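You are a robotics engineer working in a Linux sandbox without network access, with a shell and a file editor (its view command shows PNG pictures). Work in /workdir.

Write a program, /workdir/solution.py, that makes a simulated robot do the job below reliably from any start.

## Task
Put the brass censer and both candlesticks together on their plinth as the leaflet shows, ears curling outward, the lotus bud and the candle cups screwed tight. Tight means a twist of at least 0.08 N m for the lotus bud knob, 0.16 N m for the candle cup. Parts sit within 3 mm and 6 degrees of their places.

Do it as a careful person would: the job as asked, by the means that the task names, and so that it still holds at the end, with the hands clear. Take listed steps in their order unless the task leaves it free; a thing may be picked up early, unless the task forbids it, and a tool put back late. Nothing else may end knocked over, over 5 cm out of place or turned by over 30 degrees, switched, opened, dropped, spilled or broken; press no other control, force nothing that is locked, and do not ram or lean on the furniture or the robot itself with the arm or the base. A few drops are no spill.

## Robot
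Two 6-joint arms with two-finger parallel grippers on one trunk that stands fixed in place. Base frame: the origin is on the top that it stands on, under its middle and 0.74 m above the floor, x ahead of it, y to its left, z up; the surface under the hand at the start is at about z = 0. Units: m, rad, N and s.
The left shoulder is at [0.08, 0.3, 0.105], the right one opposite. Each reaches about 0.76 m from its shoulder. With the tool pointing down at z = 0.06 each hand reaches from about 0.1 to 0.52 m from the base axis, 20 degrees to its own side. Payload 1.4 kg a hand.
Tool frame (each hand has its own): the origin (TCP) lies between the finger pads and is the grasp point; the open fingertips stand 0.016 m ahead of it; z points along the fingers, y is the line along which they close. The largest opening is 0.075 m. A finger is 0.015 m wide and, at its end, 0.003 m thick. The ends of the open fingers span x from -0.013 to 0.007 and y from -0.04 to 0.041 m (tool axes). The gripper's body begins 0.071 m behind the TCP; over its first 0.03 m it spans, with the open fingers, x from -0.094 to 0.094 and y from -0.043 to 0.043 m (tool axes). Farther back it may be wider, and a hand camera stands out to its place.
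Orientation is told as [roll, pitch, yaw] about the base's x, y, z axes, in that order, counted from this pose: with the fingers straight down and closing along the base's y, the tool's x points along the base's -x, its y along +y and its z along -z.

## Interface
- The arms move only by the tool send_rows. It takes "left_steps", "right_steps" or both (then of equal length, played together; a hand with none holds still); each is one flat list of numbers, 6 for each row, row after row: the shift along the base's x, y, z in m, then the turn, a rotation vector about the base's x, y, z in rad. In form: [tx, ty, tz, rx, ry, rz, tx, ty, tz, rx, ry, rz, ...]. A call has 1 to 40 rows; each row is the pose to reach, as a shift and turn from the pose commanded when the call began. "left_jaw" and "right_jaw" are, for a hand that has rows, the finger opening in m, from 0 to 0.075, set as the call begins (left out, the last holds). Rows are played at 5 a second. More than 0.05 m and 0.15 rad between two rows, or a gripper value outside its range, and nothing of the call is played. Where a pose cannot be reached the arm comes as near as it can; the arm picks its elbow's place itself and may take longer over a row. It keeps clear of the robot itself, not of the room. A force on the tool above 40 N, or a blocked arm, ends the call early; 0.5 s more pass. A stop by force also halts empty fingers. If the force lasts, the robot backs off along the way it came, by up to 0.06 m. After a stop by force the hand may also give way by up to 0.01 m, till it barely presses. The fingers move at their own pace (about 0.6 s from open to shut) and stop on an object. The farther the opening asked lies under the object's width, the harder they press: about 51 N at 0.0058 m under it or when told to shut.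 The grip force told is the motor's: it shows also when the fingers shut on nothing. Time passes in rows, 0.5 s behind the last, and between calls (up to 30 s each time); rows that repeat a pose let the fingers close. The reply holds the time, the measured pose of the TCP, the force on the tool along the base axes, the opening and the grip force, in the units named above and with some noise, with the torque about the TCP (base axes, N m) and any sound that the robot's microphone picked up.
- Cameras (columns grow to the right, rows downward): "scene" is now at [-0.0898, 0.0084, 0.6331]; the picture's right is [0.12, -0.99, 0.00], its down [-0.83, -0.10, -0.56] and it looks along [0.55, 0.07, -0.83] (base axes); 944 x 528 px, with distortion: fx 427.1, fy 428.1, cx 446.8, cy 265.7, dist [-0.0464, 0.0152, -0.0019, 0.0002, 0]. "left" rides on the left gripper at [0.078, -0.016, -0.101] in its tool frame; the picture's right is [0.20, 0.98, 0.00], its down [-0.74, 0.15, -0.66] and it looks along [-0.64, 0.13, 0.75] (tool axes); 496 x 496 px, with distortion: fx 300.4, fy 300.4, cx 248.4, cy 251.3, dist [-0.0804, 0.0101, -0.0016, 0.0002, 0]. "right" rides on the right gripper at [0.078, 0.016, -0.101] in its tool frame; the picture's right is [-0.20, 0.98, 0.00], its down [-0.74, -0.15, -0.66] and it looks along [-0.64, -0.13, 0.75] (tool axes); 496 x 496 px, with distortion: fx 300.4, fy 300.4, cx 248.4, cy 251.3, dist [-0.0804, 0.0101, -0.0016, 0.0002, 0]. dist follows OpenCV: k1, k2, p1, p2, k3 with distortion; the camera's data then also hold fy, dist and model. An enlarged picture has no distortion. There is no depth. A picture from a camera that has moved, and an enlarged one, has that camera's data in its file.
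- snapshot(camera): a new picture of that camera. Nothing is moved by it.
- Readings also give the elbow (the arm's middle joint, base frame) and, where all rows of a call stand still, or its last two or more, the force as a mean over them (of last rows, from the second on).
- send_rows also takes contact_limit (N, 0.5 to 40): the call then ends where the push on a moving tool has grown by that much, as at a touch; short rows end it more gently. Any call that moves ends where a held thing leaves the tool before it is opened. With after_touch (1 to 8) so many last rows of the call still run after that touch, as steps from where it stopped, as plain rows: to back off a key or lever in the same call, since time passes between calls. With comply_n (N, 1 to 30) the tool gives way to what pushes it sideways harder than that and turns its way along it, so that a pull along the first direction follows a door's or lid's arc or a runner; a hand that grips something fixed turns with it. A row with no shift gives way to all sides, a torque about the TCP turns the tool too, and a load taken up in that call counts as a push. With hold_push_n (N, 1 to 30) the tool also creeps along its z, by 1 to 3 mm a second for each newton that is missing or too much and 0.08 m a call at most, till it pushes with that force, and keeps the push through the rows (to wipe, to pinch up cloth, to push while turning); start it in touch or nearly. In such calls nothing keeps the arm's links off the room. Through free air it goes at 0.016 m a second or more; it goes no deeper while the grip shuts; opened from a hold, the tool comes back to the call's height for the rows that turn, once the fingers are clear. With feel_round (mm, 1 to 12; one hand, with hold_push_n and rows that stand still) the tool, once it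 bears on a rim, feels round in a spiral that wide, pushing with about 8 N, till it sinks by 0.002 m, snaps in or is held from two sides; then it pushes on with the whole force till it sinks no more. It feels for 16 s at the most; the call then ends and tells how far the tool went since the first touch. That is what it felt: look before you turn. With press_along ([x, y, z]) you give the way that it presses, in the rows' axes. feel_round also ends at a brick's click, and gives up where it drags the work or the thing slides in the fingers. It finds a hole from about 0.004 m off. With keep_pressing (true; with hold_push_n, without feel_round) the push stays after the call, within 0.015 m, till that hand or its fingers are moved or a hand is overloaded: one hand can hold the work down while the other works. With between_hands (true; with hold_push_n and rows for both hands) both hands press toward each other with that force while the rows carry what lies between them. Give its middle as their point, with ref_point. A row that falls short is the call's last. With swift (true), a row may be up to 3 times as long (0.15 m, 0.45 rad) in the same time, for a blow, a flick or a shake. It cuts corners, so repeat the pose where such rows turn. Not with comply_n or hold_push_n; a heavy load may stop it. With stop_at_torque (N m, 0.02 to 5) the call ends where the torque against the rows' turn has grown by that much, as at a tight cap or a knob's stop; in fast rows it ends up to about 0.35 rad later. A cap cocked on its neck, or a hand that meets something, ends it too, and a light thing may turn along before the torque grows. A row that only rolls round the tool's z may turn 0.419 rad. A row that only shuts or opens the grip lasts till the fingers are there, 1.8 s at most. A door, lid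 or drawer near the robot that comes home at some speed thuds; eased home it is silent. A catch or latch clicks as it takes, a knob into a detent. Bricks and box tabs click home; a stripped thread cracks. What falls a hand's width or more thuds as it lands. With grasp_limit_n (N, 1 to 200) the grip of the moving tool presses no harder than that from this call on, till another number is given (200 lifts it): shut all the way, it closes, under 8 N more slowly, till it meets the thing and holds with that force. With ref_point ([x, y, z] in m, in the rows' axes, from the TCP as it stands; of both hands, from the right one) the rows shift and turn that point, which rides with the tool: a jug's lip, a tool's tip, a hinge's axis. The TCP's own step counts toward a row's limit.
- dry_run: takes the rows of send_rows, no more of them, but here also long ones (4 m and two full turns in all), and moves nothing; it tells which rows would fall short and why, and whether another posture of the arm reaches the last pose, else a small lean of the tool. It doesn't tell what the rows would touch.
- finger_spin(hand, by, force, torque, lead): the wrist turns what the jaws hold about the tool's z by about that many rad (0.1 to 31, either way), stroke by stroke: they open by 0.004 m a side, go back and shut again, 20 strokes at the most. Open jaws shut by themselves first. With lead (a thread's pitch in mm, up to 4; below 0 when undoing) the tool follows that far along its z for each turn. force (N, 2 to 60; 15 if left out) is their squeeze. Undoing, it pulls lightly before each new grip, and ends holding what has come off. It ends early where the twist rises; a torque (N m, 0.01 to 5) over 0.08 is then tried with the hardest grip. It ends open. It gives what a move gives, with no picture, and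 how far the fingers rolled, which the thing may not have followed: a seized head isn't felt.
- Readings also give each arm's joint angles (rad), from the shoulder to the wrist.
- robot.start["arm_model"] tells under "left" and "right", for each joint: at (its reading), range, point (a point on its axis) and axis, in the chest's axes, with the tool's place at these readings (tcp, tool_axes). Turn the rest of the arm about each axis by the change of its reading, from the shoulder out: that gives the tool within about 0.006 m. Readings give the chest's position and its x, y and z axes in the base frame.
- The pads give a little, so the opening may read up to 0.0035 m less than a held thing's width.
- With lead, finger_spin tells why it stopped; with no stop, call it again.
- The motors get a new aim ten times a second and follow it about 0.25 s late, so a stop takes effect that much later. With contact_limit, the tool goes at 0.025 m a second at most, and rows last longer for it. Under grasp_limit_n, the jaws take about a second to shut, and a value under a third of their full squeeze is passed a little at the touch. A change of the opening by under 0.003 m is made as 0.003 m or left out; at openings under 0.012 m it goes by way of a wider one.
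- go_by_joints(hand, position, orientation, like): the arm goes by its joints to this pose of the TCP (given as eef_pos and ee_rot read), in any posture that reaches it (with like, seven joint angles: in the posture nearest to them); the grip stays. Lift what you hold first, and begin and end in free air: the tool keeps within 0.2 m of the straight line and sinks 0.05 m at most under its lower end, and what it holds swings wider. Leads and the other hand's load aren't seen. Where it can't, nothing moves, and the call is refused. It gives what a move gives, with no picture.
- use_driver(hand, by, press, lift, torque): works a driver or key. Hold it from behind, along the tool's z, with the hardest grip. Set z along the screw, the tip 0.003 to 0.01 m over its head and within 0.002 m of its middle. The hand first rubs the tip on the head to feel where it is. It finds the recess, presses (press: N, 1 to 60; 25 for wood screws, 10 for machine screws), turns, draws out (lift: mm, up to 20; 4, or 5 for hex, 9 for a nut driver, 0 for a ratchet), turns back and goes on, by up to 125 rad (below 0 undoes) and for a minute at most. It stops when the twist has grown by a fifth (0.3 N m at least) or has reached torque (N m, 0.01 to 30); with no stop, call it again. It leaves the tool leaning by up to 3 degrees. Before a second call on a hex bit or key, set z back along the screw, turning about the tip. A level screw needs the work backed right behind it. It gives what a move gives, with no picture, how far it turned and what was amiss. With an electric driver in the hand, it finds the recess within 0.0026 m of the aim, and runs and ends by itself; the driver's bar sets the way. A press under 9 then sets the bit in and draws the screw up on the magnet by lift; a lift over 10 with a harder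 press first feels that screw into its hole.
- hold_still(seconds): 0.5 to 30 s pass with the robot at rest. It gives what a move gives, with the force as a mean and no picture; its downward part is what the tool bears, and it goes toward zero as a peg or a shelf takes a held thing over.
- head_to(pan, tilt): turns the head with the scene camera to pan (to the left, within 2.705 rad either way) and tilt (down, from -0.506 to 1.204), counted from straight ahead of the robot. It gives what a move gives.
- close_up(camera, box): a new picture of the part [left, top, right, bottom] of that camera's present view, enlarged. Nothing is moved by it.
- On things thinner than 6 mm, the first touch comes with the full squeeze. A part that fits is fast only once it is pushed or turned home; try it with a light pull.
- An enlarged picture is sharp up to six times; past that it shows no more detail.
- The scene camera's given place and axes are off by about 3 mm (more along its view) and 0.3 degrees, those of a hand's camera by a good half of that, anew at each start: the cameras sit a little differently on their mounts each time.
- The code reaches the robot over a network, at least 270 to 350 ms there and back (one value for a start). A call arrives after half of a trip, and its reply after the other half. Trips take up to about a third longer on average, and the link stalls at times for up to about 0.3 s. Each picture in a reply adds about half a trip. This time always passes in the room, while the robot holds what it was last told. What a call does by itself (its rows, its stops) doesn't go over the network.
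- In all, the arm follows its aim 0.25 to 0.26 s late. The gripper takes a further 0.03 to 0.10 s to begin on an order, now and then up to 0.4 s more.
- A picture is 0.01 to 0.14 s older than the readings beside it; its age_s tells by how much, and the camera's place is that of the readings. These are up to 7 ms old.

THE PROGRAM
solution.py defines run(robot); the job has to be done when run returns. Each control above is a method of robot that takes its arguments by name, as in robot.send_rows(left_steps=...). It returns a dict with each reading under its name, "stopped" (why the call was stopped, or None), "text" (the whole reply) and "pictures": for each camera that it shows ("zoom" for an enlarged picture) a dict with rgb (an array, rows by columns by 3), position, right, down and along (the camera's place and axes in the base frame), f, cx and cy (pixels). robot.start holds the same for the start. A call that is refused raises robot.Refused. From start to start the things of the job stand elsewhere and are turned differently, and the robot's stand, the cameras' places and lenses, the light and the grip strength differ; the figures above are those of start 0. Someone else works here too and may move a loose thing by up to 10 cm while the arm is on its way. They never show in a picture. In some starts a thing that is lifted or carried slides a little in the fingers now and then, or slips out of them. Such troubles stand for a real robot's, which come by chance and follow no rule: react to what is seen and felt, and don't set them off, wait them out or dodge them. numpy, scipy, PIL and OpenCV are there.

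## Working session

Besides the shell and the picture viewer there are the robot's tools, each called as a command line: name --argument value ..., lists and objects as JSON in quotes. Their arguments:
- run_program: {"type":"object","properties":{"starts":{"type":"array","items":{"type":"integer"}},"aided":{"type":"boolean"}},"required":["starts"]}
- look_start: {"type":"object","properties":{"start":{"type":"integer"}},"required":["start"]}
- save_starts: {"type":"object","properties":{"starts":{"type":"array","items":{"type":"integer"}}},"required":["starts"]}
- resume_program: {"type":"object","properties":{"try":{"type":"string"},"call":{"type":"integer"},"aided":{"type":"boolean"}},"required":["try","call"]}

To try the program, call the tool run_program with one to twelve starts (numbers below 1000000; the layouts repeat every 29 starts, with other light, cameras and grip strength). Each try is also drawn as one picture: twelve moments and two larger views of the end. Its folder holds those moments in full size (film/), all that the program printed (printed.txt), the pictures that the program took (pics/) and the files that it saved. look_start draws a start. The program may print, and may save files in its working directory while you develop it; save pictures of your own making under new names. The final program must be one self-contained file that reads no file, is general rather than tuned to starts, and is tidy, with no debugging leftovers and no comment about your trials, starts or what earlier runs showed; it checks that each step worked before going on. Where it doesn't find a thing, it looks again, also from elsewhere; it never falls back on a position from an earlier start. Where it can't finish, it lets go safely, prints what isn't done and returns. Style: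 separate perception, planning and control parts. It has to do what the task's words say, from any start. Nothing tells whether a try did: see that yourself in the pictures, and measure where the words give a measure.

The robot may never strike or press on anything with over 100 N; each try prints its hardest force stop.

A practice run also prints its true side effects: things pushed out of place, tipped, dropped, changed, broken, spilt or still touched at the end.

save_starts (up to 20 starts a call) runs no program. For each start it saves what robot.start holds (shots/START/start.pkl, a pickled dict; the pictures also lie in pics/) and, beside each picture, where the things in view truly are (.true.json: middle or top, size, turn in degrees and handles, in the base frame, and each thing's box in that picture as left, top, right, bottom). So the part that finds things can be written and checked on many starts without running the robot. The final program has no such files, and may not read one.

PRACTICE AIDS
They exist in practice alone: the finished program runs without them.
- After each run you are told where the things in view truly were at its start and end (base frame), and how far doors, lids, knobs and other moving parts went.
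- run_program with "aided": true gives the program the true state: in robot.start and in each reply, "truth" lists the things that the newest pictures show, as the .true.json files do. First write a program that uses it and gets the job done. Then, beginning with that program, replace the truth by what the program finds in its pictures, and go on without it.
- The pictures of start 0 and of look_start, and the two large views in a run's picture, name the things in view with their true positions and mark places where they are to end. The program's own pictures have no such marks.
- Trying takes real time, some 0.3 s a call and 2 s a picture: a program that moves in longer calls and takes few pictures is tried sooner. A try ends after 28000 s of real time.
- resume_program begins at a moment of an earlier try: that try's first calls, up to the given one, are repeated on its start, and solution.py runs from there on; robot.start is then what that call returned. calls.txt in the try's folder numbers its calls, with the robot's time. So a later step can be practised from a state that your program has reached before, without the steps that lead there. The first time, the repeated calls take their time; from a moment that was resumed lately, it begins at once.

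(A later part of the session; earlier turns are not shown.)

```bash
cd /workdir && cat src/35_fit.py src/60_drive.py
```

```text
# =============================================================================
# Perception: fitting shapes to outlines
# =============================================================================

def spread(*values):
    """A pose covariance from spreads in mm (x, y, z) and degrees (about x, y, z)."""
    return np.diag((np.array(values, float) * np.repeat([MM, DEG], 3)) ** 2)


class Body:
    """A shape at a pose, with the covariance of that pose."""

    def __init__(self, shape, pose, doubt=None):
        self.shape, self.pose, self.doubt = shape, pose, doubt
        self.support = 0.0

    @property
    def middle(self):
        return apply(self.pose, self.shape.middle)

    @property
    def box(self):
        return apply(self.pose, self.shape.box)


def tint(rgb, look):
    """How much colours lean toward a material: about 1 on it, 0 on the table."""
    red, green, blue = (rgb[..., i].astype(np.float32) for i in range(3))
    if look == "brass":
        return np.clip((np.minimum(green, 1.1 * red) - blue) / (green + blue + 16) / 0.3, 0, 1.3)
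    if look == "wood":
        return np.clip((red - np.minimum(green, blue)) / (red + blue + 16) / 0.12 + 0.4, 0, 1.3)
    return np.zeros_like(red)


def hulls_of(view, body):
    """For each piece: its corners on the picture's hull, in order, and their pixels."""
    pixels, first, hulls = view.pixels(apply(body.pose, body.shape.corners)), 0, []
    for piece in body.shape.pieces:
        own = pixels[first:first + len(piece.corners)]
        first += len(own)
        order = cv2.convexHull(own.astype(np.float32), returnPoints=False)[:, 0] if own.min() > -9e3 else []
        hulls.append((order, own[order]))
    return hulls


def paint(mask, hulls):
    for _, pixels in hulls:
        if len(pixels) > 2:
            cv2.fillConvexPoly(mask, np.round(pixels * 16).astype(np.int32), 1, shift=4)
    return mask


def silhouette(view, bodies):
    mask = np.zeros(view.size[::-1], np.uint8)
    for body in bodies:
        pixels = view.pixels(body.box)
        if (pixels.max(0) > 0).all() and (pixels.min(0) < view.size).all():
            paint(mask, hulls_of(view, body))
    return mask


def hidden(eye, points, bodies, margin=0.0):
    """Which points have one of the bodies, grown by margin, between them and the eye."""
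    out = np.zeros(len(points), bool)
    for body in bodies:
        back = inverse(body.pose)
        start = apply(back, eye)
        ways = apply(back, points) - start
        along = np.clip((body.shape.middle - start) @ ways.T / (ways ** 2).sum(1), 0, 1)
        near = np.flatnonzero(norm(start + along[:, None] * ways - body.shape.middle) < body.shape.radius + margin)
        for piece in body.shape.pieces if len(near) else ():
            height, rate = piece.planes[:, :3] @ start + piece.planes[:, 3] - margin, ways[near] @ piece.planes[:, :3].T
            cross = -height / np.where(abs(rate) < 1e-12, 1e-12, rate)
            enter = np.where(rate <= -1e-12, cross, 0.1).max(1)
            out[near] |= np.maximum(enter, 0.1) < np.minimum(np.where(rate > -1e-12, cross, 1).min(1), 0.985)
    return out


class Outline:
    """Points on the visible outer outline of a body in a view, with their outward normals."""

    def __init__(self, view, body, others=(), count=220):
        hulls = hulls_of(view, body)
        extent = np.ptp(np.clip(view.pixels(body.box), 0, view.size), axis=0).sum()
        gap = max(1.0, 2 * extent / count)
        columns = []
        for piece, (order, pixels) in zip(body.shape.pieces, hulls):
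            if piece.give is None or len(order) < 3:
                continue
            sides = np.roll(pixels, -1, 0) - pixels
            run = np.r_[0, np.cumsum(norm(sides))]
            marks = np.arange(gap * (0.37 * len(columns) % 1), run[-1], gap)
            edge = np.minimum(np.searchsorted(run, marks, "right") - 1, len(order) - 1)
            start, end = order[edge], np.roll(order, -1)[edge]
            share = ((marks - run[edge]) / np.maximum(norm(sides)[edge], 1e-9))[:, None]
            normals = unit(sides[edge])[:, ::-1] * [1, -1]
            normals *= np.sign(((pixels[edge] - pixels.mean(0)) * normals).sum(1))[:, None]
            grazing = piece.round & (piece.corners[start, 2] != piece.corners[end, 2])
            columns.append((piece.corners[start] * (1 - share) + piece.corners[end] * share, normals,
                            np.maximum(piece.give, 0.012 * grazing), np.full(len(marks), piece.look)))
        if not columns:
            columns = [(np.zeros((0, 3)), np.zeros((0, 2)), np.zeros(0), np.zeros(0, str))]
        points, normals, give, looks = (np.concatenate(c) for c in zip(*columns))
        places = apply(body.pose, points)
        pixels = view.pixels(places)
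        own = paint(np.zeros(view.size[::-1], np.uint8), hulls)
        alike = silhouette(view, [o for o in others if o.shape.pieces[0].look == body.shape.pieces[0].look])

        def covered(mask, distance):
            spot = np.clip(np.round(pixels + distance * normals).astype(int), 0, view.size - 1)
            return mask[spot[:, 1], spot[:, 0]] > 0

        keep = view.inside(pixels, 3) & ~covered(own, 1.6) & ~covered(own, 3.5)
        self.whole = max(keep.sum(), 1)
        keep &= ~covered(alike, 0) & ~covered(alike, 4)
        keep[keep] = ~hidden(view.pose[:3, 3], places[keep], others, 0.7 * MM)
        self.points, self.normals, self.give, self.looks = points[keep], normals[keep], give[keep], looks[keep]
        self.pixels, self.area = pixels[keep], own
        self.scale = view.focal[0] / max(norm(body.middle - view.pose[:3, 3]), 0.05)

    def __len__(self):
        return len(self.points)


def tint_slopes(view, look, shrink):
    """Gradient of the tint, in a picture made smaller by shrink; its length is at most 1."""
    key = look, shrink
    if key not in view.slopes:
        small = view.rgb if shrink == 1 else cv2.resize(view.rgb, None, fx=1 / shrink, fy=1 / shrink,
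                                                        interpolation=cv2.INTER_AREA)
        level = cv2.GaussianBlur(np.minimum(tint(small, look), 1), (0, 0), 1.0)
        slope = np.dstack([cv2.Sobel(level, cv2.CV_32F, 1, 0), cv2.Sobel(level, cv2.CV_32F, 0, 1)]) / 8
        view.slopes[key] = slope / np.sqrt((slope ** 2).sum(2, keepdims=True) + 0.1 ** 2)
    return view.slopes[key]


def best_shift(view, outline, reach, shrink=None):
    """The shift in pixels, within reach, that lays an outline best on the picture, and its score."""
    look = outline.looks[0]
    shrink = shrink or max(1, int(round(reach / 12)), int(outline.scale / 1500))
    slopes, used = tint_slopes(view, look, shrink), outline.looks == look
    steps = np.arange(-int(reach / shrink) - 1, int(reach / shrink) + 2)
    spots = np.round((outline.pixels[used] + 0.5) / shrink - 0.5).astype(int)
    columns = np.clip(spots[:, :1] + steps, 0, slopes.shape[1] - 1)
    rows = np.clip(spots[:, 1:] + steps, 0, slopes.shape[0] - 1)
    facing = -np.einsum("nrck,nk->nrc", slopes[rows[:, :, None], columns[:, None, :]],
                        outline.normals[used].astype(np.float32))
    score = (np.maximum(facing, 0) ** 2).mean(0)
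    score *= 1 - 0.1 * (steps[:, None] ** 2 + steps ** 2) / steps[-1] ** 2
    row, column = np.unravel_index(score.argmax(), score.shape)
    return np.array([steps[column], steps[row]]) * float(shrink), float(score.max())


def edges_near(view, outline, reach):
    """For each outline point, the likeliest edges along its normal: offsets (px) and weights."""
    offsets = np.arange(-reach - 5, reach + 5.1, 0.5, dtype=np.float32)
    line = outline.pixels[:, None] + offsets[:, None] * outline.normals[:, None]
    sideways = outline.normals[:, None, ::-1] * [1, -1]
    colours = sum(cv2.remap(view.smooth, (line + s * sideways).astype(np.float32), None, cv2.INTER_LINEAR,
                            borderMode=cv2.BORDER_REPLICATE) for s in (-1.2, 0, 1.2)) / 3
    level = np.zeros(colours.shape[:2], np.float32)
    for look in set(outline.looks):
        level[outline.looks == look] = np.minimum(tint(colours[outline.looks == look], look), 1)
    slope = norm(colours[:, 4:] - colours[:, :-4])[:, 7:-7]
    left, here, right = slope[:, :-2], slope[:, 1:-1], slope[:, 2:]
    inner = np.maximum(level[:, :-20], level[:, 5:-15])
    outer = np.minimum(level[:, 15:-5], level[:, 20:])
    sense = np.clip(0.25 + 1.5 * (inner - outer), 0.03, 1) * np.clip(1.25 - outer, 0.1, 1)
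    sense[outline.looks == "steel"] = 0.6
    contrast = here / (colours[:, 10:-10].mean(2) + 40)
    weight = sense * contrast ** 2 / (contrast ** 2 + 0.06 ** 2) * (here >= left) * (here > right)
    place = offsets[10:-10] + 0.25 * (left - right) / np.minimum(left - 2 * here + right, -1e-6)
    best = np.argsort(-weight, 1)[:, :3]
    weight = np.take_along_axis(weight, best, 1)
    return np.where(weight > 0, np.take_along_axis(place, best, 1), 0), weight


def fit_bodies(bodies, views, others=(), loose=None, reach=0.004):
    """Moves bodies so that their outlines lie on the pictures' edges, within their doubts.

    loose gives each view's pose covariance. reach is how far off a body may be.
    Sets each body's pose, doubt, and support (the share of its outline that was found).
    """
    loose = loose or [spread(0.3, 0.3, 0.3, 0.04, 0.04, 0.04)] * len(views)
    things = list(bodies) + list(views)
    priors = [thing.pose for thing in things]
    pairs = list(itertools.product(range(len(views)), range(len(bodies))))
    posed = 6 * len(things)
    stiffness = block_diag(*[np.linalg.inv(c) for c in [b.doubt for b in bodies] + list(loose)],
                           np.eye(len(views)) / 0.25 ** 2, np.eye(len(pairs)) / 1.2 ** 2)
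    extra = np.zeros(len(views) + len(pairs))
    normal, found = stiffness, {}
    for stage, (search, width) in enumerate(((0, 3.0), (6, 2.5), (4, 1.4), (3, 0.9))):
        sets = []
        for pair, (v, b) in enumerate(pairs):
            view, body = views[v], bodies[b]
            outline = Outline(view, body, [o for o in bodies if o is not body] + list(others))
            if len(outline) < 10:
                continue
            grow = max(1.0, outline.scale / 3500)
            if stage == 0:
                move, score = best_shift(view, outline, reach * outline.scale)
                if score < 0.12:
                    continue
                offsets, weights = (outline.normals @ move)[:, None], np.ones((len(outline), 1))
            else:
                offsets, weights = edges_near(view, outline, int(search * grow))
            sets.append((pair, outline, offsets, weights, width * grow))
        for _ in range(2 if stage == 0 else 4):
            away = np.r_[np.concatenate([difference(t.pose, p) for t, p in zip(things, priors)]), extra]
            normal, slope, found = stiffness.copy(), stiffness @ away, {}
            for pair, outline, offsets, weights, sigma in sets:
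                v, b = pairs[pair]
                view, body = views[v], bodies[b]
                places = apply(body.pose, outline.points)
                local = apply(inverse(view.pose), places)
                pull = np.c_[outline.normals, -(outline.normals * local[:, :2]).sum(1) / local[:, 2]]
                pull = (pull * view.focal[0] / local[:, 2:]) @ view.pose[:3, :3].T
                give = outline.give * abs((pull @ body.pose[:3, :3])[:, :2] * outline.points[:, :2]).sum(1)
                bias, swell = v, len(views) + pair
                moved = ((view.pixels(places) - outline.pixels) * outline.normals).sum(1) + extra[bias]
                misses = (moved + give * (extra[swell] - 1))[:, None] - offsets
                widths = np.hypot(sigma, give)[:, None] if stage else np.full((len(outline), 1), 1e3)
                odds = weights * np.exp(-0.5 * (misses / widths) ** 2)
                trust = odds.sum(1) / (odds.sum(1) + 0.12)
                miss = (odds * misses).sum(1) / (odds.sum(1) + 1e-9)
                noise = np.hypot(np.hypot(0.3 if stage else 1.5, 0.08 * MM * outline.scale), 0.8 * give)
                weight = trust / noise ** 2 * min(1.0, 25 / len(outline))
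                rows = np.c_[pull, np.cross(places - body.pose[:3, 3], pull),
                             -pull, -np.cross(places - view.pose[:3, 3], pull), np.ones(len(pull)), give]
                used = np.r_[6 * b + np.arange(6), 6 * (len(bodies) + v) + np.arange(6), posed + bias, posed + swell]
                normal[np.ix_(used, used)] += rows.T @ (rows * weight[:, None])
                slope[used] += rows.T @ (weight * miss)
                found[v, b] = outline, trust, miss
            change = -np.linalg.solve(normal, slope)
            for thing, step in zip(things, change[:posed].reshape(-1, 6)):
                thing.pose = nudge(thing.pose, step)
            extra += change[posed:]
    covariance = np.linalg.inv(normal)
    for b, body in enumerate(bodies):
        trusts = [trust for (_, own), (_, trust, _) in found.items() if own == b]
        body.support = float(np.concatenate(trusts).mean()) if trusts else 0.0
        body.doubt = covariance[6 * b:6 * b + 6, 6 * b:6 * b + 6]
    return found, covariance[:6 * len(bodies), :6 * len(bodies)]


# =============================================================================
# Control: moving and looking
# =============================================================================

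def eased(count):
    """Fractions of a way in count rows that start and end slowly."""
    return (1 - np.cos(np.pi * np.arange(1, count + 1) / count)) / 2


class Driver:
    """Talks to the robot: keeps its readings and commands, moves hands, takes pictures."""

    BACKLASH = 0.0026

    def __init__(self, robot):
        self.robot = robot
        self.rig = Rig(robot.start)
        self.arms = self.rig.arms
        self.readings = robot.start
        self.q = {side: self.arms[side].backward(self.read_pose(side)) for side in SIDES}
        self.command = dict(self.q)
        self.lag = dict.fromkeys(SIDES, 0.0)
        self.payload = dict.fromkeys(SIDES, 0.0)
        self.lenses = dict(robot.start["pictures"])
        self.scene_now = True

    def read_pose(self, side):
        spin = Rotation.from_euler("xyz", self.readings[side + "_ee_rot"]).as_matrix()
        return make_pose(spin, self.readings[side + "_eef_pos"]) @ FINGERS_DOWN

    def pose(self, side):
        """Where the tool truly is."""
        return self.arms[side].true_pose(self.q[side], self.lag[side], self.payload[side])

    def width(self, side):
        return self.readings[side + "_width"]

    def call(self, name, passed=None, **arguments):
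        reply = getattr(self.robot, name)(**arguments)
        if "left_eef_pos" in reply:
            self.readings = reply
            for side in SIDES:
                q = self.arms[side].backward(self.read_pose(side))
                if np.isnan(q).any():
                    q = np.delete(reply[side + "_joint angles"], 2)
                turns = [a for a in (passed or {}).get(side, []) if abs(a - q[0]) > 0.02]
                for step in np.diff([self.q[side][0], *turns, q[0]]):
                    self.lag[side] = float(np.clip(self.lag[side] - step / self.BACKLASH, -1, 1))
                self.q[side] = q
        return reply

    def play(self, paths, jaws=None, **options):
        """Plays rows of motor angles for one hand or both. Returns why it was stopped, if it was."""
        length = max(len(path) for path in paths.values())
        paths = {side: np.r_[path, np.tile(path[-1], (length - len(path), 1))] for side, path in paths.items()}
        for first in range(0, length, 40):
            arguments = dict(options)
            for side, path in paths.items():
                origin = self.arms[side].forward(self.command[side])
                rows = [difference(pose, origin) for pose in self.arms[side].forward(path[first:first + 40])]
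                arguments[side + "_steps"] = np.ravel(rows).tolist()
                if jaws and side in jaws and first == 0:
                    arguments[side + "_jaw"] = float(jaws[side])
            reply = self.call("send_rows", {s: p[first:first + 40, 0] for s, p in paths.items()}, **arguments)
            for side, path in paths.items():
                self.command[side] = self.q[side] if reply["stopped"] else path[first:first + 40][-1]
            if reply["stopped"]:
                return reply["stopped"]
        return None

    def rows_through(self, side, waypoints, speed=0.04):
        """Rows of motor angles along a joint-space polyline from the present command."""
        corners = np.r_[[self.command[side]], np.reshape(waypoints, (-1, 6))]
        dense = np.concatenate([np.linspace(a, b, 12, endpoint=False) for a, b in zip(corners, corners[1:])]
                               + [corners[-1:]])
        poses = self.arms[side].forward(dense)
        spins = Rotation.from_matrix(poses[1:, :3, :3] @ np.swapaxes(poses[:-1, :3, :3], 1, 2)).magnitude()
        cost = np.r_[0, np.cumsum(np.maximum(norm(np.diff(poses[:, :3, 3], axis=0)) / speed,
                                             spins / min(0.13, 6 * speed)) + 1e-9)]
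        pace = np.minimum(1, 0.35 * np.minimum(*(lambda k: (k, k[::-1]))(np.arange(1.0, np.ceil(cost[-1]) + 3))))
        marks = np.cumsum(pace) / pace.sum() * cost[-1]
        if np.diff(np.r_[0, marks]).max() > 1.1:
            marks = eased(int(1.6 * cost[-1]) + 1) * cost[-1]
        return np.array([np.interp(marks, cost, column) for column in dense.T]).T

    def swing(self, side, waypoints, speed=0.04, jaw=None):
        return self.play({side: self.rows_through(side, waypoints, speed)}, None if jaw is None else {side: jaw})

    def anchor(self, side):
        """Makes the robot's commanded pose equal to the one kept here."""
        pose = self.arms[side].forward(self.command[side])
        angles = Rotation.from_matrix((pose @ FINGERS_DOWN)[:3, :3]).as_euler("xyz")
        self.call("go_by_joints", hand=side, position=pose[:3, 3].tolist(), orientation=angles.tolist(),
                  like=np.insert(self.command[side], 2, 0).tolist())

    def set_jaw(self, side, width, rows=2, **options):
        return self.play({side: np.tile(self.command[side], (rows, 1))}, {side: width}, **options)

    def turn_head(self, pan, tilt):
        self.call("head_to", pan=float(pan), tilt=float(tilt))
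        return self.snapshot("scene")

    def snapshot(self, camera):
        self.lenses[camera] = self.call("snapshot", camera=camera)["pictures"][camera]
        return self.rig.view(self.lenses[camera], camera, self.lag.get(camera, 0.0), self.payload.get(camera, 0.0))

    def wide_view(self, camera):
        """The camera's lens at its present pose, to work out what it would show."""
        view = self.rig.view(self.lenses[camera], camera)
        if camera != "scene":
            view.pose = self.pose(camera) @ self.rig.mounts[camera]
        return view

    def close_up(self, camera, points, border=0.012):
        """An enlarged picture that holds the points, with a border (m) around them."""
        wide = self.wide_view(camera)
        pixels = wide.pixels(points)
        pixels = pixels[wide.inside(pixels, -40)]
        if not len(pixels):
            return None
        pad = border * wide.focal[0] / norm(np.mean(points, 0) - wide.pose[:3, 3])
        low, high = pixels.min(0) - pad, pixels.max(0) + pad
        half = np.minimum(np.maximum((high - low) / 2, wide.size.min() / 12), wide.size / 2)
        middle = np.clip((low + high) / 2, half, wide.size - half)
        box = np.round(np.r_[middle - half, middle + half]).astype(int).tolist()
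        picture = self.call("close_up", camera=camera, box=box)["pictures"]["zoom"]
        return self.rig.view(picture, camera, self.lag.get(camera, 0.0), self.payload.get(camera, 0.0))
```

```bash
cd /workdir && cat src/50_plan.py dev/tour.py dev/rec.py dev/mk.sh dev/ofl.py dev/plan_test.py dev/fit_test.py
```

```text
# =============================================================================
# Planning
# =============================================================================

FAR = 0.04
LEAST_GAP = 4 * MM
JOINT_MARGIN = 0.04
JAW_ROOM = 18 * MM
BACK_OFF = 45 * MM
HOVER = 10 * MM
JOINT_WEIGHTS = np.array([0.35, 0.3, 0.3, 0.18, 0.15, 0.07])


def opening_for(hold):
    return min(0.075, hold.width + JAW_ROOM)


def gaps_between(movers, bodies):
    """Least distance from moving groups of points to bodies, for each of n cases; FAR at most.

    A mover is (n poses, cluster, allowance). A body's pose is one pose, or one for each case.
    """
    middles = np.array([apply(poses, cluster[0]) for poses, cluster, _ in movers])
    radii = np.array([cluster[1] for _, cluster, _ in movers])[:, None]
    gaps = np.full(middles.shape[1], FAR)
    for body in bodies:
        back = inverse(body.pose)
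        local = np.einsum("...ij,...j->...i", back[..., :3, :3], middles) + back[..., :3, 3]
        near = norm(local - np.clip(local, body.shape.low, body.shape.high)) - radii < gaps
        for index in np.flatnonzero(near.any(1)):
            poses, (_, _, points), allowance = movers[index]
            cases = np.flatnonzero(near[index] & (gaps > 0))
            relative = (back if back.ndim == 2 else back[cases]) @ poses[cases]
            gaps[cases] = np.minimum(gaps[cases], body.shape.distance(apply(relative, points)).min(1) + allowance)
    return gaps


def clearance(arm, q, width, obstacles, held=None, brushed=()):
    """Least gap between the arm (and what it holds) and everything else, for each row of q.

    held is a shape and its pose in the tool's frame. The fingertips may come near brushed bodies.
    """
    frames = arm.frames(q, arm.true_links)
    fingers = [(frames[6] @ shift(y=sign * width / 2), FINGERS[sign].clusters) for sign in (-1, 1)]
    tips = [(poses, clusters[0], 2.5 * MM) for poses, clusters in fingers]
    hand = [(poses, cluster, MM) for poses, clusters in fingers for cluster in clusters[1:]]
    hand += [(frames[6], cluster, -MM) for cluster in PALMS[arm.side].clusters]
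    load = [(frames[6] @ held[1], held[0].clusters[0], 0.0)] if held else []
    limbs = [(frames[joint], cluster, -4 * MM) for joint in (1, 2, 3) for cluster in LIMBS[joint].clusters]
    own = [Body(LIMBS[joint], frames[joint]) for joint in (0, 1)]
    gaps = np.minimum(gaps_between(tips + hand + load + limbs, obstacles), gaps_between(tips + hand + load, own))
    if brushed:
        gaps = np.minimum(gaps, gaps_between(hand, brushed))
    for poses, (middle, radius, points), allowance in tips + hand + load + limbs:
        low = np.flatnonzero(apply(poses, middle)[:, 2] - radius < gaps)
        heights = poses[low, 2, :3] @ points.T + poses[low, 2, 3:]
        gaps[low] = np.minimum(gaps[low], heights.min(1, initial=1) + allowance)
    return gaps


def strain(arm, q, gaps):
    """A cost that grows as gaps get narrow and joints near their ends."""
    margin = arm.margin(q)
    cost = (6 * MM / np.maximum(gaps, MM)) ** 2 + 0.04 / np.maximum(margin, 0.01) + 0.1 * q[..., 5] ** 2
    return np.where((gaps >= LEAST_GAP) & (margin >= JOINT_MARGIN), cost, np.inf)


def work_costs(arm, tools, hold, rise, thing, obstacles, brushed):
    """Cost of taking or leaving a thing with each tool pose; inf where it can't be done.

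    The shut hand goes straight up by rise, and the open hand backs off along its fingers.
    """
    opened = opening_for(hold)
    stages = [(tools, opened), (shift(z=rise) @ tools, hold.width), (tools @ shift(z=-BACK_OFF), opened),
              (tools @ shift(z=-BACK_OFF / 2), opened)]
    stages += [(shift(z=height) @ tools, hold.width) for height in np.arange(0.02, rise - 0.005, 0.025)]
    costs = np.where(tools[:, 2, 2] < -0.3, 0.0, np.inf)
    for poses, _ in stages[:3]:
        live = np.flatnonzero(costs < np.inf)
        costs[live[arm.margin(arm.backward(poses[live])) < -0.1]] = np.inf
    for poses, width in stages:
        live = np.flatnonzero(costs < np.inf)
        q = arm.solve(poses[live], rounds=2)
        costs[live[arm.margin(q) < JOINT_MARGIN]] = np.inf
        q, live = q[costs[live] < np.inf], live[costs[live] < np.inf]
        if len(live):
            gaps = clearance(arm, q, width, obstacles, None, brushed + [thing] * (width == opened))
            costs[live] = np.maximum(costs[live], strain(arm, q, gaps))
    return costs


class Spot:
    """A pose that a part is taken from or put at, with what each arm can do there.

    rise is the straight way up from it. brushed are the bodies that it lies in or on.
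    With any_turn, every turn of the part that looks the same will do.
    """

    def __init__(self, shape, pose, rise, obstacles, brushed=(), any_turn=False):
        self.shape, self.pose, self.rise, self.any_turn = shape, pose, rise, any_turn
        self.brushed = list(brushed)
        self.obstacles = {side: [b for b in bodies if b not in brushed] for side, bodies in obstacles.items()}
        self.tables = {}

    def table(self, arm):
        """Cost of each grasp, by hold, lean and azimuth."""
        if arm.side not in self.tables:
            self.tables[arm.side] = np.array([
                hold.cost + work_costs(arm, (self.pose @ grasps).reshape(-1, 4, 4), hold, self.rise,
                                       Body(self.shape, self.pose), self.obstacles[arm.side],
                                       self.brushed).reshape(grasps.shape[:2])
                for hold, grasps in zip(self.shape.holds, self.shape.grasps)])
        return self.tables[arm.side]

    def turns(self):
        """The steps of azimuth by which the part may be turned here."""
        count = len(AZIMUTHS)
        step = max(1, int(round(count * self.shape.period / (2 * np.pi)))) if self.any_turn else count
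        return np.arange(0, count, step)


class Move:
    """One arm takes a part at source with a grasp and leaves it at target, turned about its axis by spin."""

    def __init__(self, side, source, target, index, spin, cost):
        self.side, self.source, self.target, self.spin, self.cost = side, source, target, spin, cost
        self.hold, self.lean = source.shape.holds[index[0]], LEANS[index[1]]
        self.grasp = source.shape.grasps[index]


def best_move(arms, source, target):
    """The cheapest way from one spot to another in one grip; None if there is none."""
    best = None
    for side, arm in arms.items():
        if max(norm(spot.pose[:2, 3] - arm.base[:2]) for spot in (source, target)) > 0.74:
            continue
        if not np.isfinite(source.table(arm)).any():
            continue
        turns = target.turns()
        total = np.array([source.table(arm) + np.roll(target.table(arm), -k, 2) for k in turns])
        total += 0.5 * (LEANS[:, None] - 27 * DEG) ** 2
        k, *index = np.unravel_index(total.argmin(), total.shape)
        if total.min() < (best.cost if best else np.inf):
            best = Move(side, source, target, tuple(index), AZIMUTHS[turns[k]], total.min())
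    return best


def dense_line(start, end, step=0.008):
    return np.linspace(start, end, int(np.abs((end - start) * JOINT_WEIGHTS).sum() / step / 1.5) + 2)


def plan_path(arm, start, goal, width, obstacles, held=None, rng=None):
    """Corners of a joint-space path from start to goal that keeps clear; None if none is found."""
    rng = rng or np.random.default_rng(0)
    ends = np.array([start, goal])
    end_gaps = clearance(arm, ends, width, obstacles, held)
    end_tools = arm.frames(ends, arm.true_links)[6]

    def clear(q, wanted):
        tools = arm.frames(q, arm.true_links)[6]
        away = norm(tools[:, None, :3, 3] - end_tools[:, :3, 3])
        needed = np.minimum(wanted, (0.8 * end_gaps - MM + 0.2 * away).min(1))
        return clearance(arm, q, width, obstacles, held) >= needed

    def length(a, b):
        return norm((a - b) * JOINT_WEIGHTS)

    nodes, tried = ends, {}
    for wanted, count, wildness in ((0.022, 0, 0), (0.022, 60, 0.5), (0.016, 90, 1.0), (0.010, 150, 1.5), (0.007, 200, 2)):
        fresh = waypoints_between(arm, ends, count, wildness, rng)
        nodes = np.r_[nodes, fresh[clear(fresh, wanted)]] if len(fresh) else nodes
        weights = length(nodes[:, None], nodes) + 0.05
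        if held:
            downs = (arm.forward(nodes) @ held[1])[:, 2, :3]
            tipping = np.minimum(norm(downs - downs[0]), norm(downs - downs[1])) * held[0].mass
            weights += tipping[:, None] + tipping
        tried = {edge: True for edge, good in tried.items() if good}
        for _ in range(40):
            route = shortest_route(weights)
            edges = [e for e in zip(route, route[1:]) if e not in tried]
            if not route:
                break
            if not edges:
                return nodes[route[1:]]
            for a, b in edges:
                line = dense_line(nodes[a], nodes[b])
                tried[a, b] = tried[b, a] = clear(line[2::4] if len(line) > 2 else line, wanted).all() and clear(line, wanted).all()
                if not tried[a, b]:
                    weights[a, b] = weights[b, a] = np.inf
                    break
    return None


def shortest_route(weights):
    """The cheapest list of nodes from node 0 to node 1; empty if there is none."""
    before = dijkstra(sparse.csr_matrix(np.where(np.isfinite(weights), weights, 0)), indices=0, return_predecessors=True)[1]
    route = [1]
    while route[-1] > 0:
        route.append(before[route[-1]])
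    return route[::-1] if route[-1] == 0 else []


def waypoints_between(arm, ends, count, wildness, rng):
    """Random postures, most of them above the ends of a way or above the way itself."""
    share = np.clip(rng.uniform(-0.7, 1.7, (count * 3, 1)), 0, 1)
    tools = arm.forward(ends[0] + share * (ends[1] - ends[0]))
    lift = rng.uniform(0.1, 1, count * 3)
    tools[:, 2, 3] += lift * np.maximum(0.2 + 0.12 * wildness - tools[:, 2, 3], 0.1 * wildness)
    tools[:, :2, 3] += rng.normal(size=(count * 3, 2)) * 0.04 * wildness
    q = arm.backward(tools)
    q[:, 3] = np.minimum(q[:, 3], JOINT_RANGE[3, 1] - 0.12)
    q[:, 3] -= rng.uniform(0, 0.4 * wildness, count * 3) * rng.integers(0, 2, count * 3)
    return q[arm.margin(q) > 0.08][:count]


def quick_cal(d):
    paths={s:d.rows_through(s,[d.arms[s].backward(tool_pose([0.38,0.3*d.arms[s].sign,0.23],0,0.55))]) for s in SIDES}
    d.play(paths)
    for s in SIDES: d.anchor(s)
    park={s:d.arms[s].backward(tool_pose([0.13,0.58*d.arms[s].sign,0.27],1.3*d.arms[s].sign,0.7)) for s in SIDES}
    d.play({s:d.rows_through(s,[park[s]]) for s in SIDES})
    views=[d.turn_head(p,t) for p,t in[(0.4,0.75),(-0.4,0.75),(0,0.6),(0,0.95)]]
    views.append(d.close_up('scene',np.array([[0.55,0.25,0.1],[0.55,-0.25,0.1]]),0.05))
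    rng=np.random.default_rng(2)
    for s in SIDES:
        arm=d.arms[s]; Q=[]
        while len(Q)<12:
            p=np.array([rng.uniform(0.15,0.42),arm.sign*rng.uniform(-0.05,0.55),rng.uniform(0.2,0.28)])
            q=arm.backward(tool_pose(p,np.arctan2(-p[1],0.6-p[0])+rng.normal()*0.5,rng.uniform(0.15,0.8))@turn(2,rng.normal()*0.4))
            if arm.margin(q)>0.1 and norm(p[:2]-arm.base[:2])>0.2: Q.append(q)
        for q in sorted(Q,key=lambda q:q[0]+rng.normal()*0.2): d.swing(s,[q]); views.append(d.snapshot(s))
        d.swing(s,[park[s]])
    m=np.zeros((496,496),np.uint8); m[:185]=1; m[:370,185:310]=1
    log(d.rig.calibrate(views,[None if v.camera=='scene' else m for v in views]))
    pickle.dump(dict(errors={s:d.arms[s].errors for s in SIDES},head=d.rig.head_error,land=d.rig.landmarks),open('cal.pkl','wb'))
    return park,views
import pickle, time, traceback
np.set_printoptions(precision=4,suppress=True,linewidth=200)
_LOG=open('log.txt','w')
_REC=None
def log(*a): print(f'[{_REC.n if _REC else 0} {_REC.clock if _REC else 0:.0f}s]',*a,file=_LOG,flush=True)
class Recorder:
    def __init__(s,robot):
        global _REC; _REC=s
        s._r=robot; s.start=robot.start; s.Refused=robot.Refused; s.n=0; s.f=open('rec.pkl','wb'); s.truth=robot.start.get('truth'); s.clock=0
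    def __getattr__(s,name):
        def f(**k):
            r=getattr(s._r,name)(**k); s.n+=1; s.clock=r.get('clock',s.clock)
            if r.get('truth'): s.truth=r['truth']
            pickle.dump(dict(n=s.n,name=name,args=k,reply={a:b for a,b in r.items() if a!='pictures'},npic=len(r['pictures'])),s.f); s.f.flush()
            extra=[l for l in r['text'].split('\n') if not l.startswith(('left_','right_','chest','clock','head pan','truth')) and 'joints allow' not in l]
            if r['stopped'] or (extra and name not in('snapshot','close_up')): log(name,'STOPPED' if r['stopped'] else 'says',r['stopped'],extra)
            return r
        return f
_VF=open('views.pkl','wb')
def keep(tag,view,**k):
    pickle.dump(dict(tag=tag,n=_REC.n,camera=view.camera,pose=view.pose,q=view.q,lag=view.lag,**k),_VF); _VF.flush()
#!/bin/bash
cd /workdir; cat src/[0-8]*.py dev/rec.py "$@" > solution.py; python3 -m py_compile solution.py; date
import sys,glob,pickle,time,json,os
sys.path.insert(0,"/workdir/dev")
for f in sorted(glob.glob('/workdir/src/[0-8]*.py')): exec(compile(open(f).read(),f,'exec'))
from off import load,montage,things
np.set_printoptions(precision=4,suppress=True,linewidth=220)
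def loadall(f):
    o=[]
    with open(f,'rb') as h:
        while True:
            try: o.append(pickle.load(h))
            except EOFError: return o
def rundir(r):
    return r if '/' in r else glob.glob(f'/workdir/runs/{r}')[0]
def picfiles(run):
    rec=loadall(run+'/rec.pkl'); fs=sorted(glob.glob(run+'/pics/*.png'),key=lambda f:int(os.path.basename(f).split('_')[0])); n=sum(r['npic'] for r in rec)
    fs=[f for f in fs if not os.path.basename(f).startswith('000_')]; M={};k=0
    for r in rec:
        if r['npic'] and k<len(fs): M[r['n']]=fs[k]
        k+=r['npic']
    return M
def kept(run,tags=None):
    run=rundir(run); M=picfiles(run); o=[]
    for k in loadall(run+'/views.pkl'):
        if k['tag']=='cal' or (tags and k['tag'] not in tags) or k['n'] not in M: continue
        v=View(load(M[k['n']]),k['camera'],k['pose'],k['q'],k['lag']); v.info=k; v.tag=k['tag']; o.append(v)
    return o
def upright(v,im=None):
    im=v.rgb if im is None else im
    return im if v.camera=='scene' else im[::-1,::-1]
def label(im,t):
    im=np.ascontiguousarray(im); cv2.putText(im,str(t),(4,18),0,0.6,(0,255,0),2); return im
def ortho(v,T,xr,zr,s,grid=5,gam=0.7):
    xs=np.arange(xr[0],xr[1],1/s)*MM; zs=np.arange(zr[1],zr[0],-1/s)*MM
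    X,Z=np.meshgrid(xs,zs); P=apply(T,np.stack([X,X*0,Z],-1).reshape(-1,3)); u=v.pixels(P).reshape(*X.shape,2).astype(np.float32)
    im=cv2.remap(v.rgb,u[...,0],u[...,1],cv2.INTER_CUBIC); im=(255*(im/255.)**gam).astype(np.uint8); g=im.copy()
    for k in range(-200,200,grid):
        x=int((k-xr[0])*s); y=int((zr[1]-k)*s); cv2.line(g,(x,0),(x,3000),(0,255,255),1); cv2.line(g,(0,y),(3000,y),(0,255,255),1)
    im=cv2.addWeighted(im,0.7,g,0.3,0)
    for k in range(-200,200,grid*2):
        x=int((k-xr[0])*s); y=int((zr[1]-k)*s); cv2.putText(im,str(k),(x-6,12),0,0.45,(255,0,0),1); cv2.putText(im,str(k),(2,y+4),0,0.45,(255,0,0),1)
    return im
def facing(v,c):
    d=np.array(c[:2])-v.pose[:2,3]; return standing(c[0],c[1],0,np.arctan2(d[1],d[0])-np.pi/2)
def overlay(v,bodies,found=None,vi=0,crop=True,size=330,gam=0.75):
    P=np.concatenate([v.pixels(b.box) for b in bodies]); lo=np.clip(P.min(0)-8,0,v.size); hi=np.clip(P.max(0)+8,0,v.size)
    if not crop: lo,hi=np.zeros(2),v.size
    s=size/max((hi-lo).max(),10); im=cv2.warpAffine(v.rgb,np.array([[s,0,-lo[0]*s],[0,s,-lo[1]*s]]),(size,size),flags=cv2.INTER_CUBIC); im=(255*(im/255.)**gam).astype(np.uint8)
    for bi,b in enumerate(bodies):
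        if found is not None:
            if (vi,bi) not in found: continue
            o,t,_=found[vi,bi]
        else: o=Outline(v,b); t=np.ones(len(o))
        for u,k in zip(v.pixels(apply(b.pose,o.points)),t): cv2.circle(im,tuple(int(a) for a in (u-lo)*s*16),14,(0,255,0) if k>0.5 else (255,0,0),-1,cv2.LINE_AA,4)
    return np.ascontiguousarray(upright(v,im))
if os.path.exists('/tmp/a.png'): os.remove('/tmp/a.png')
def wire(v,bodies,im=None,col=(0,255,0)):
    im=np.ascontiguousarray((255*(v.rgb/255.)**0.7).astype(np.uint8)) if im is None else im
    for b in bodies:
        for o,P in hulls_of(v,b):
            if len(P)>2: cv2.polylines(im,[np.round(P*16).astype(np.int32)],True,col,1,cv2.LINE_AA,4)
    return im
def calibrated(run):
    c=pickle.load(open(rundir(run)+'/cal.pkl','rb')); A={s:Arm(s) for s in SIDES}
    for s in SIDES: A[s].set_errors(c['errors'][s])
    return A
exec(open('/workdir/dev/fit_test.py').read().split("if __name__")[0])
ARMS={s:Arm(s) for s in SIDES}
PARK={s:ARMS[s].backward(tool_pose([0.13,0.58*ARMS[s].sign,0.27],1.3*ARMS[s].sign,0.7)) for s in SIDES}
def world(i):
    T=things(i); parts=[body_of(t) for t in T if t['name'] in SH]; p=[t for t in T if 'plinth' in t['name']][0]
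    pl=Body(PLINTH,standing(*p['centre'][:2],0,np.radians(p['yaw']))); E=[b for b in parts if b.shape is EAR]
    blk=Body(EAR_BLOCK,standing(*((E[0].pose[:2,3]+E[-1].pose[:2,3])/2),0,yaw_of(E[0].pose)))
    return parts,pl,blk
def obst(bodies):
    return {s:bodies+[Body(POST,np.eye(4))]+robot_bodies(o,ARMS[o].true_frames(PARK[o]),0.075) for s,o in zip(SIDES,SIDES[::-1])}
if __name__=='__main__':
  for i in map(int,sys.argv[1:]) if sys.argv[1:] else range(29):
    parts,pl,blk=world(i); P=pl.pose; t0=time.time(); done=[]; out=[]
    steps=[(FOOT,shift(s*RING_OFFSET,0,PLINTH_TOP),5) for s in(1,-1)]+[(STAND,shift(z=PLINTH_TOP),5),(BOWL,shift(z=.0655),10),(LID,shift(z=.1335),7),(KNOB,shift(z=.1685),8)]
    steps+=[(EAR,turn(2,a)@shift(SOCKET_OFFSET,0,.095),23) for a in(0,np.pi)]+[(sh,shift(s*RING_OFFSET,0,z*MM),168.5-z) for sh,z in((STEM,56),(PAN,106),(NECK,122),(CUP,160)) for s in(1,-1)]
    for sh,rel,entry in steps:
        C=[b for b in parts if b.shape is sh and b not in done]; best=None; why=''
        if not C: out.append('?'); b=Body(sh,P@rel); parts.append(b); done.append(b); continue
        br=[b for b in done if norm(b.pose[:2,3]-(P@rel)[:2,3])<0.01 or (sh is EAR and b.shape is BOWL)]
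        for b in C:
            O=obst([o for o in parts if o is not b]+[pl,blk])
            src=Spot(sh,b.pose,0.035,O,[blk] if sh is EAR else []); tg=Spot(sh,P@rel,entry*MM+HOVER,O,br,True)
            m=best_move(ARMS,src,tg)
            why+='('+''.join(s[0] for s in SIDES if np.isfinite(src.table(ARMS[s])).any())+'>'+''.join(s[0] for s in SIDES if np.isfinite(tg.table(ARMS[s])).any())+')'
            if m and(best is None or m.cost<best[0].cost): best=m,b
        b=best[1] if best else C[0]; b.pose=P@rel; done.append(b)
        nm=sh.name.split()[-1]
        out.append(f"{nm}:{best[0].side[0]}{best[0].lean/DEG:.0f}/{best[0].cost:.1f}" if best else nm.upper()+why)
    print(i,' '.join(out),f'{time.time()-t0:.1f}s')
exec(open('/workdir/dev/ofl.py').read())
SH={s.name:s for s in PARTS}; SH['lotus bud knob']=KNOB
def body_of(t):
    s=SH[t['name']]; c=np.array(t['centre']); yaw=np.radians(t['yaw'])
    if s is KNOB:
        T=standing(c[0],c[1],0.0125,yaw)@turn(1,-np.radians(t['tilt']))@shift(z=-0.02)
        return Body(s,T,spread(3,3,2,20,20,20))
    if s is EAR:
        return Body(s,standing(c[0],c[1],0.005,yaw)@shift(-0.011),spread(3,3,2,4,4,4))
    return Body(s,standing(c[0],c[1],0,yaw),spread(3,3,1.5,0.3,0.3,3))
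def sets(names=None,runs=('007_start4','007_start9')):
    out=[]
    for r in runs:
        V=[v for v in kept(r,names) if v.tag in SH]; G={}
        for v in V: G.setdefault((v.tag,tuple(v.info['truth']['centre'])),[]).append(v)
        out+=[(r,vs[0].info['truth'],vs) for k,vs in G.items()]
    return out
if __name__=='__main__':
    ims=[]
    for r,t,vs in sets(sys.argv[1:] or None):
        b=body_of(t); p0=b.pose; t0=time.time(); found,_=fit_bodies([b],vs,loose=[spread(.5,.5,.5,.1,.1,.1)]*len(vs))
        print(r,t['name'],len(vs),(difference(b.pose,p0)/np.repeat([MM,DEG],3)).round(1),round(b.support,2),np.sqrt(np.diag(b.doubt))[:3].round(5)*1000,round(time.time()-t0,2))
        ims+=[overlay(v,[b],found,i,size=300) for i,v in enumerate(vs)]
    montage(ims[:24],6,'/tmp/a.png')
```

View /workdir/start0/pics/000_scene.png

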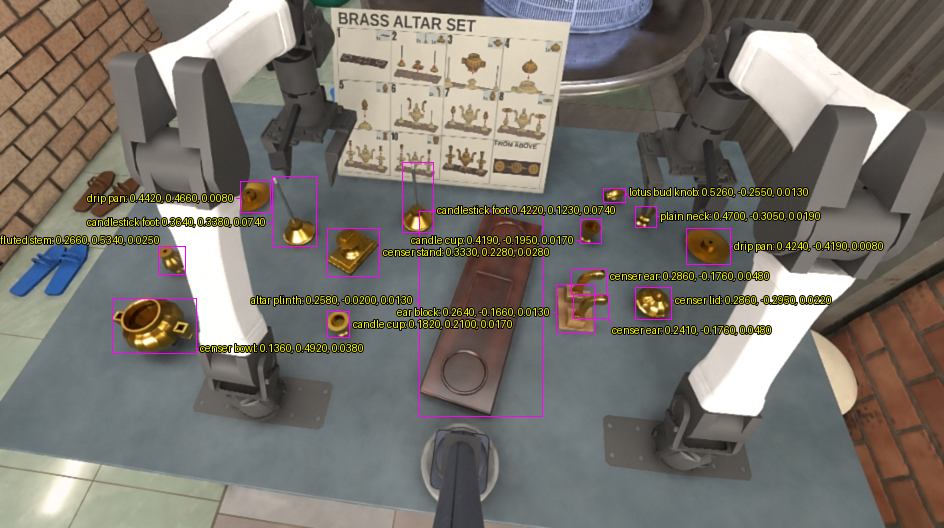

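```bash
cd /workdir && ls runs runs/007_start4 | head -50 && cat dev/t4.py dev/off.py && cat shots/0/pics/*scene.true.json | head -60; ls shots/0 shots/0/pics
```

```text
runs:
003_start0
004_start0
005_start0
005_start6
006_start23
006_start3
006_start9
007_start4
007_start9
008_start9

runs/007_start4:
cal.pkl
calls.txt
film
film.png
log.txt
pics
printed.txt
rec.pkl
solution.py
views.pkl
def run(robot):
    robot=Recorder(robot); d=Driver(robot); park,views=quick_cal(d)
    for v in views: keep('cal',v)
    T=[t for t in robot.truth]; log(T)
    C=np.array([t['centre'] for t in T]); Rr=np.array([max(t['size'][:2])/2 if t['name']!='altar plinth' else 0 for t in T]); H=np.array([t['foot_top_z'][1] for t in T])
    for t in T: keep(t['name'],d.close_up('scene',np.array([t['centre']]),max(t['size'])*0.6),truth=t)
    pl=[t for t in T if t['name']=='altar plinth'][0]; P=standing(*pl['centre'][:2],0,np.radians(pl['yaw']))
    for x in(-0.125,0,0.125): keep('altar plinth',d.close_up('scene',apply(P,[[x,0,0.02]]),0.07),truth=pl)
    for s in SIDES:
        arm=d.arms[s]; seen=set()
        for t in T:
            c=np.array(t['centre'])
            if np.sign(c[1])!=arm.sign or t['name'] in seen: continue
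            seen.add(t['name']); az=np.arctan2(c[1]-arm.base[1],c[0]-arm.base[0]); done=0; last=-9
            for da in(-0.7,-0.45,-0.2,0,0.2,0.45,0.7):
              if da-last<0.85: continue
              for tilt,z in((0.55,0.055),(0.45,0.09),(0.3,0.13),(0.3,0.18)):
                back=max(t['size'])/2+0.07; a=az+da
                pose=tool_pose([c[0]-back*np.cos(a),c[1]-back*np.sin(a),z],a,tilt); q=arm.solve(pose)
                up=arm.solve(tool_pose([*pose[:2,3],0.23],a,0.6))
                pts=apply(pose,[[0,0.04,0.01],[0,-0.04,0.01],[0,0,0],[0.09,0,-0.1],[0.05,0,-0.09],[0,0.05,-0.08],[0,-0.05,-0.08]])
                bad=((norm(pts[:,None,:2]-C[None,:,:2])<Rr+0.03)&(pts[:,None,2]<H+0.025)).any()
                if min(arm.margin(q),arm.margin(up))<0.05 or bad or norm(pts[:,:2]-arm.base[:2]).min()<0.11 or norm(pts[:,:2]).min()<0.1: continue
                d.swing(s,[up,q]); keep('wide',d.snapshot(s))
                v=d.close_up(s,np.array([c]),max(t['size'])*0.65)
                if v: keep(t['name'],v,truth=t)
                d.swing(s,[up]); last=da; break
        d.swing(s,[park[s]])
    d.swing('right',[d.arms['right'].solve(tool_pose([0.3,-0.18,0.25],1.45,0.8))])
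    for pose,jaw in[(tool_pose([0.32,0.05,0.26],0,0.6),0.075),(tool_pose([0.32,0.05,0.26],0,0.6),0.0),(tool_pose([0.3,0.05,0.26],-1.3,0.8),0.03),(tool_pose([0.3,0.05,0.26],-1.3,0.8),0.075)]:
        d.swing('left',[d.arms['left'].solve(pose)],jaw=jaw); d.set_jaw('left',jaw)
        k=dict(tool=d.pose('left'),width=d.width('left'))
        keep('grip',d.snapshot('right'),**k); keep('grip',d.close_up('right',apply(pose,[[0,0,-0.04]]),0.075),**k); keep('grip',d.close_up('scene',apply(pose,[[0,0,-0.08]]),0.13),**k); keep('grip',d.snapshot('left'),**k)
import json,glob,pickle,cv2,numpy as np,os,sys
sys.path.insert(0,'/workdir/dev')
from kin import *
np.set_printoptions(precision=4,suppress=True,linewidth=200)
def load(f):
    p=json.load(open(f[:-4]+'.json'))
    for k in('position','right','down','along'): p[k]=np.array(p[k])
    p['rgb']=cv2.imread(f)[...,::-1].copy(); return p
def project(pic,P):
    P=np.atleast_2d(P)-pic['position']; z=P@pic['along']; x=P@pic['right']/z; y=P@pic['down']/z
    if 'dist' in pic:
        k1,k2,p1,p2,k3=pic['dist']; r=x*x+y*y; f=1+k1*r+k2*r*r
        x,y=x*f+2*p1*x*y+p2*(r+2*x*x),y*f+p1*(r+2*y*y)+2*p2*x*y
    return np.c_[pic['cx']+pic['f']*x,pic['cy']+pic.get('fy',pic['f'])*y]
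def montage(ims,cols,out,size=None):
    if size: ims=[cv2.resize(i,size,interpolation=cv2.INTER_AREA) for i in ims]
    H=max(i.shape[0] for i in ims); W=max(i.shape[1] for i in ims)
    ims=[np.pad(i,((0,H-i.shape[0]),(0,W-i.shape[1]),(0,0))) for i in ims]
    while len(ims)%cols: ims.append(ims[0]*0)
    cv2.imwrite(out,np.vstack([np.hstack(ims[i:i+cols]) for i in range(0,len(ims),cols)])[...,::-1])
def things(i):
    T={}
    for c in ['scene','left','right']:
        for t in json.load(open(f'/workdir/shots/{i}/pics/000_{c}.true.json'))['things']: T[(t['name'],tuple(t['centre']))]=t
    return list(T.values())
{"time_s": 0.0, "things": [{"name": "altar plinth", "centre": [0.258, -0.02, 0.013], "size": [0.36, 0.11, 0.025], "yaw": -12.0, "tilt": 0, "foot_top_z": [0.0, 0.025], "box": [419, 211, 542, 416]}, {"name": "censer stand", "centre": [0.333, 0.228, 0.028], "size": [0.08, 0.056, 0.055], "yaw": -26.0, "tilt": 0, "foot_top_z": [0.0, 0.055], "box": [327, 228, 379, 276]}, {"name": "censer bowl", "centre": [0.136, 0.492, 0.038], "size": [0.123, 0.088, 0.075], "yaw": 87.0, "tilt": 0, "foot_top_z": [0.0, 0.075], "box": [112, 298, 196, 353]}, {"name": "censer ear", "centre": [0.241, -0.176, 0.048], "size": [0.035, 0.01, 0.084], "yaw": -89.0, "tilt": 3, "foot_top_z": [0.005, 0.09], "box": [573, 294, 608, 318]}, {"name": "censer ear", "centre": [0.286, -0.176, 0.048], "size": [0.035, 0.01, 0.084], "yaw": -89.0, "tilt": 3, "foot_top_z": [0.005, 0.09], "box": [571, 269, 606, 294]}, {"name": "censer lid", "centre": [0.286, -0.295, 0.022], "size": [0.057, 0.057, 0.043], "yaw": 179.0, "tilt": 0, "foot_top_z": [0.0, 0.043], "box": [635, 287, 671, 319]}, {"name": "candlestick foot", "centre": [0.364, 0.338, 0.074], "size": [0.058, 0.058, 0.148], "yaw": -110.0, "tilt": 0, "foot_top_z":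 [0.0, 0.148], "box": [272, 176, 316, 246]}, {"name": "fluted stem", "centre": [0.266, 0.534, 0.025], "size": [0.037, 0.037, 0.05], "yaw": 1.0, "tilt": 0, "foot_top_z": [0.0, 0.05], "box": [158, 246, 185, 274]}, {"name": "drip pan", "centre": [0.442, 0.466, 0.008], "size": [0.08, 0.08, 0.016], "yaw": 101.0, "tilt": 0, "foot_top_z": [0.0, 0.016], "box": [240, 181, 270, 212]}, {"name": "candlestick foot", "centre": [0.422, 0.123, 0.074], "size": [0.058, 0.058, 0.148], "yaw": 23.0, "tilt": 0, "foot_top_z": [0.0, 0.148], "box": [402, 162, 433, 232]}, {"name": "drip pan", "centre": [0.424, -0.419, 0.008], "size": [0.08, 0.08, 0.016], "yaw": 66.0, "tilt": 0, "foot_top_z": [0.0, 0.016], "box": [686, 228, 730, 264]}, {"name": "plain neck", "centre": [0.47, -0.305, 0.019], "size": [0.025, 0.025, 0.038], "yaw": 178.0, "tilt": 0, "foot_top_z": [0.0, 0.038], "box": [635, 206, 656, 227]}, {"name": "lotus bud knob", "centre": [0.526, -0.255, 0.013], "size": [0.025, 0.025, 0.04], "yaw": 107.0, "tilt": 84, "foot_top_z": [-0.002, 0.027], "box": [603, 188, 625, 202]}, {"name": "candle cup", "centre": [0.182, 0.21, 0.017], "size": [0.034, 0.034, 0.034], "yaw": 177.0, "tilt": 0, "foot_top_z": [0.0, 0.034], "box": [327, 311, 349, 337]}, {"name": "candle cup", "centre": [0.419, -0.195, 0.017], "size": [0.034, 0.034, 0.034], "yaw": -109.0, "tilt": 0, "foot_top_z": [0.0, 0.034], "box": [580, 219, 601, 243]}, {"name": "ear block", "centre": [0.264, -0.166, 0.013], "size": [0.056, 0.075, 0.026], "yaw": -89.0, "tilt": 0, "foot_top_z": [0.0, 0.026], "box": [556, 284, 594, 332]}]}shots/0:
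pics
start.pkl

shots/0/pics:
000_left.json
000_left.png
000_left.true.json
000_right.json
000_right.png
000_right.true.json
000_scene.json
000_scene.png
000_scene.true.json
```

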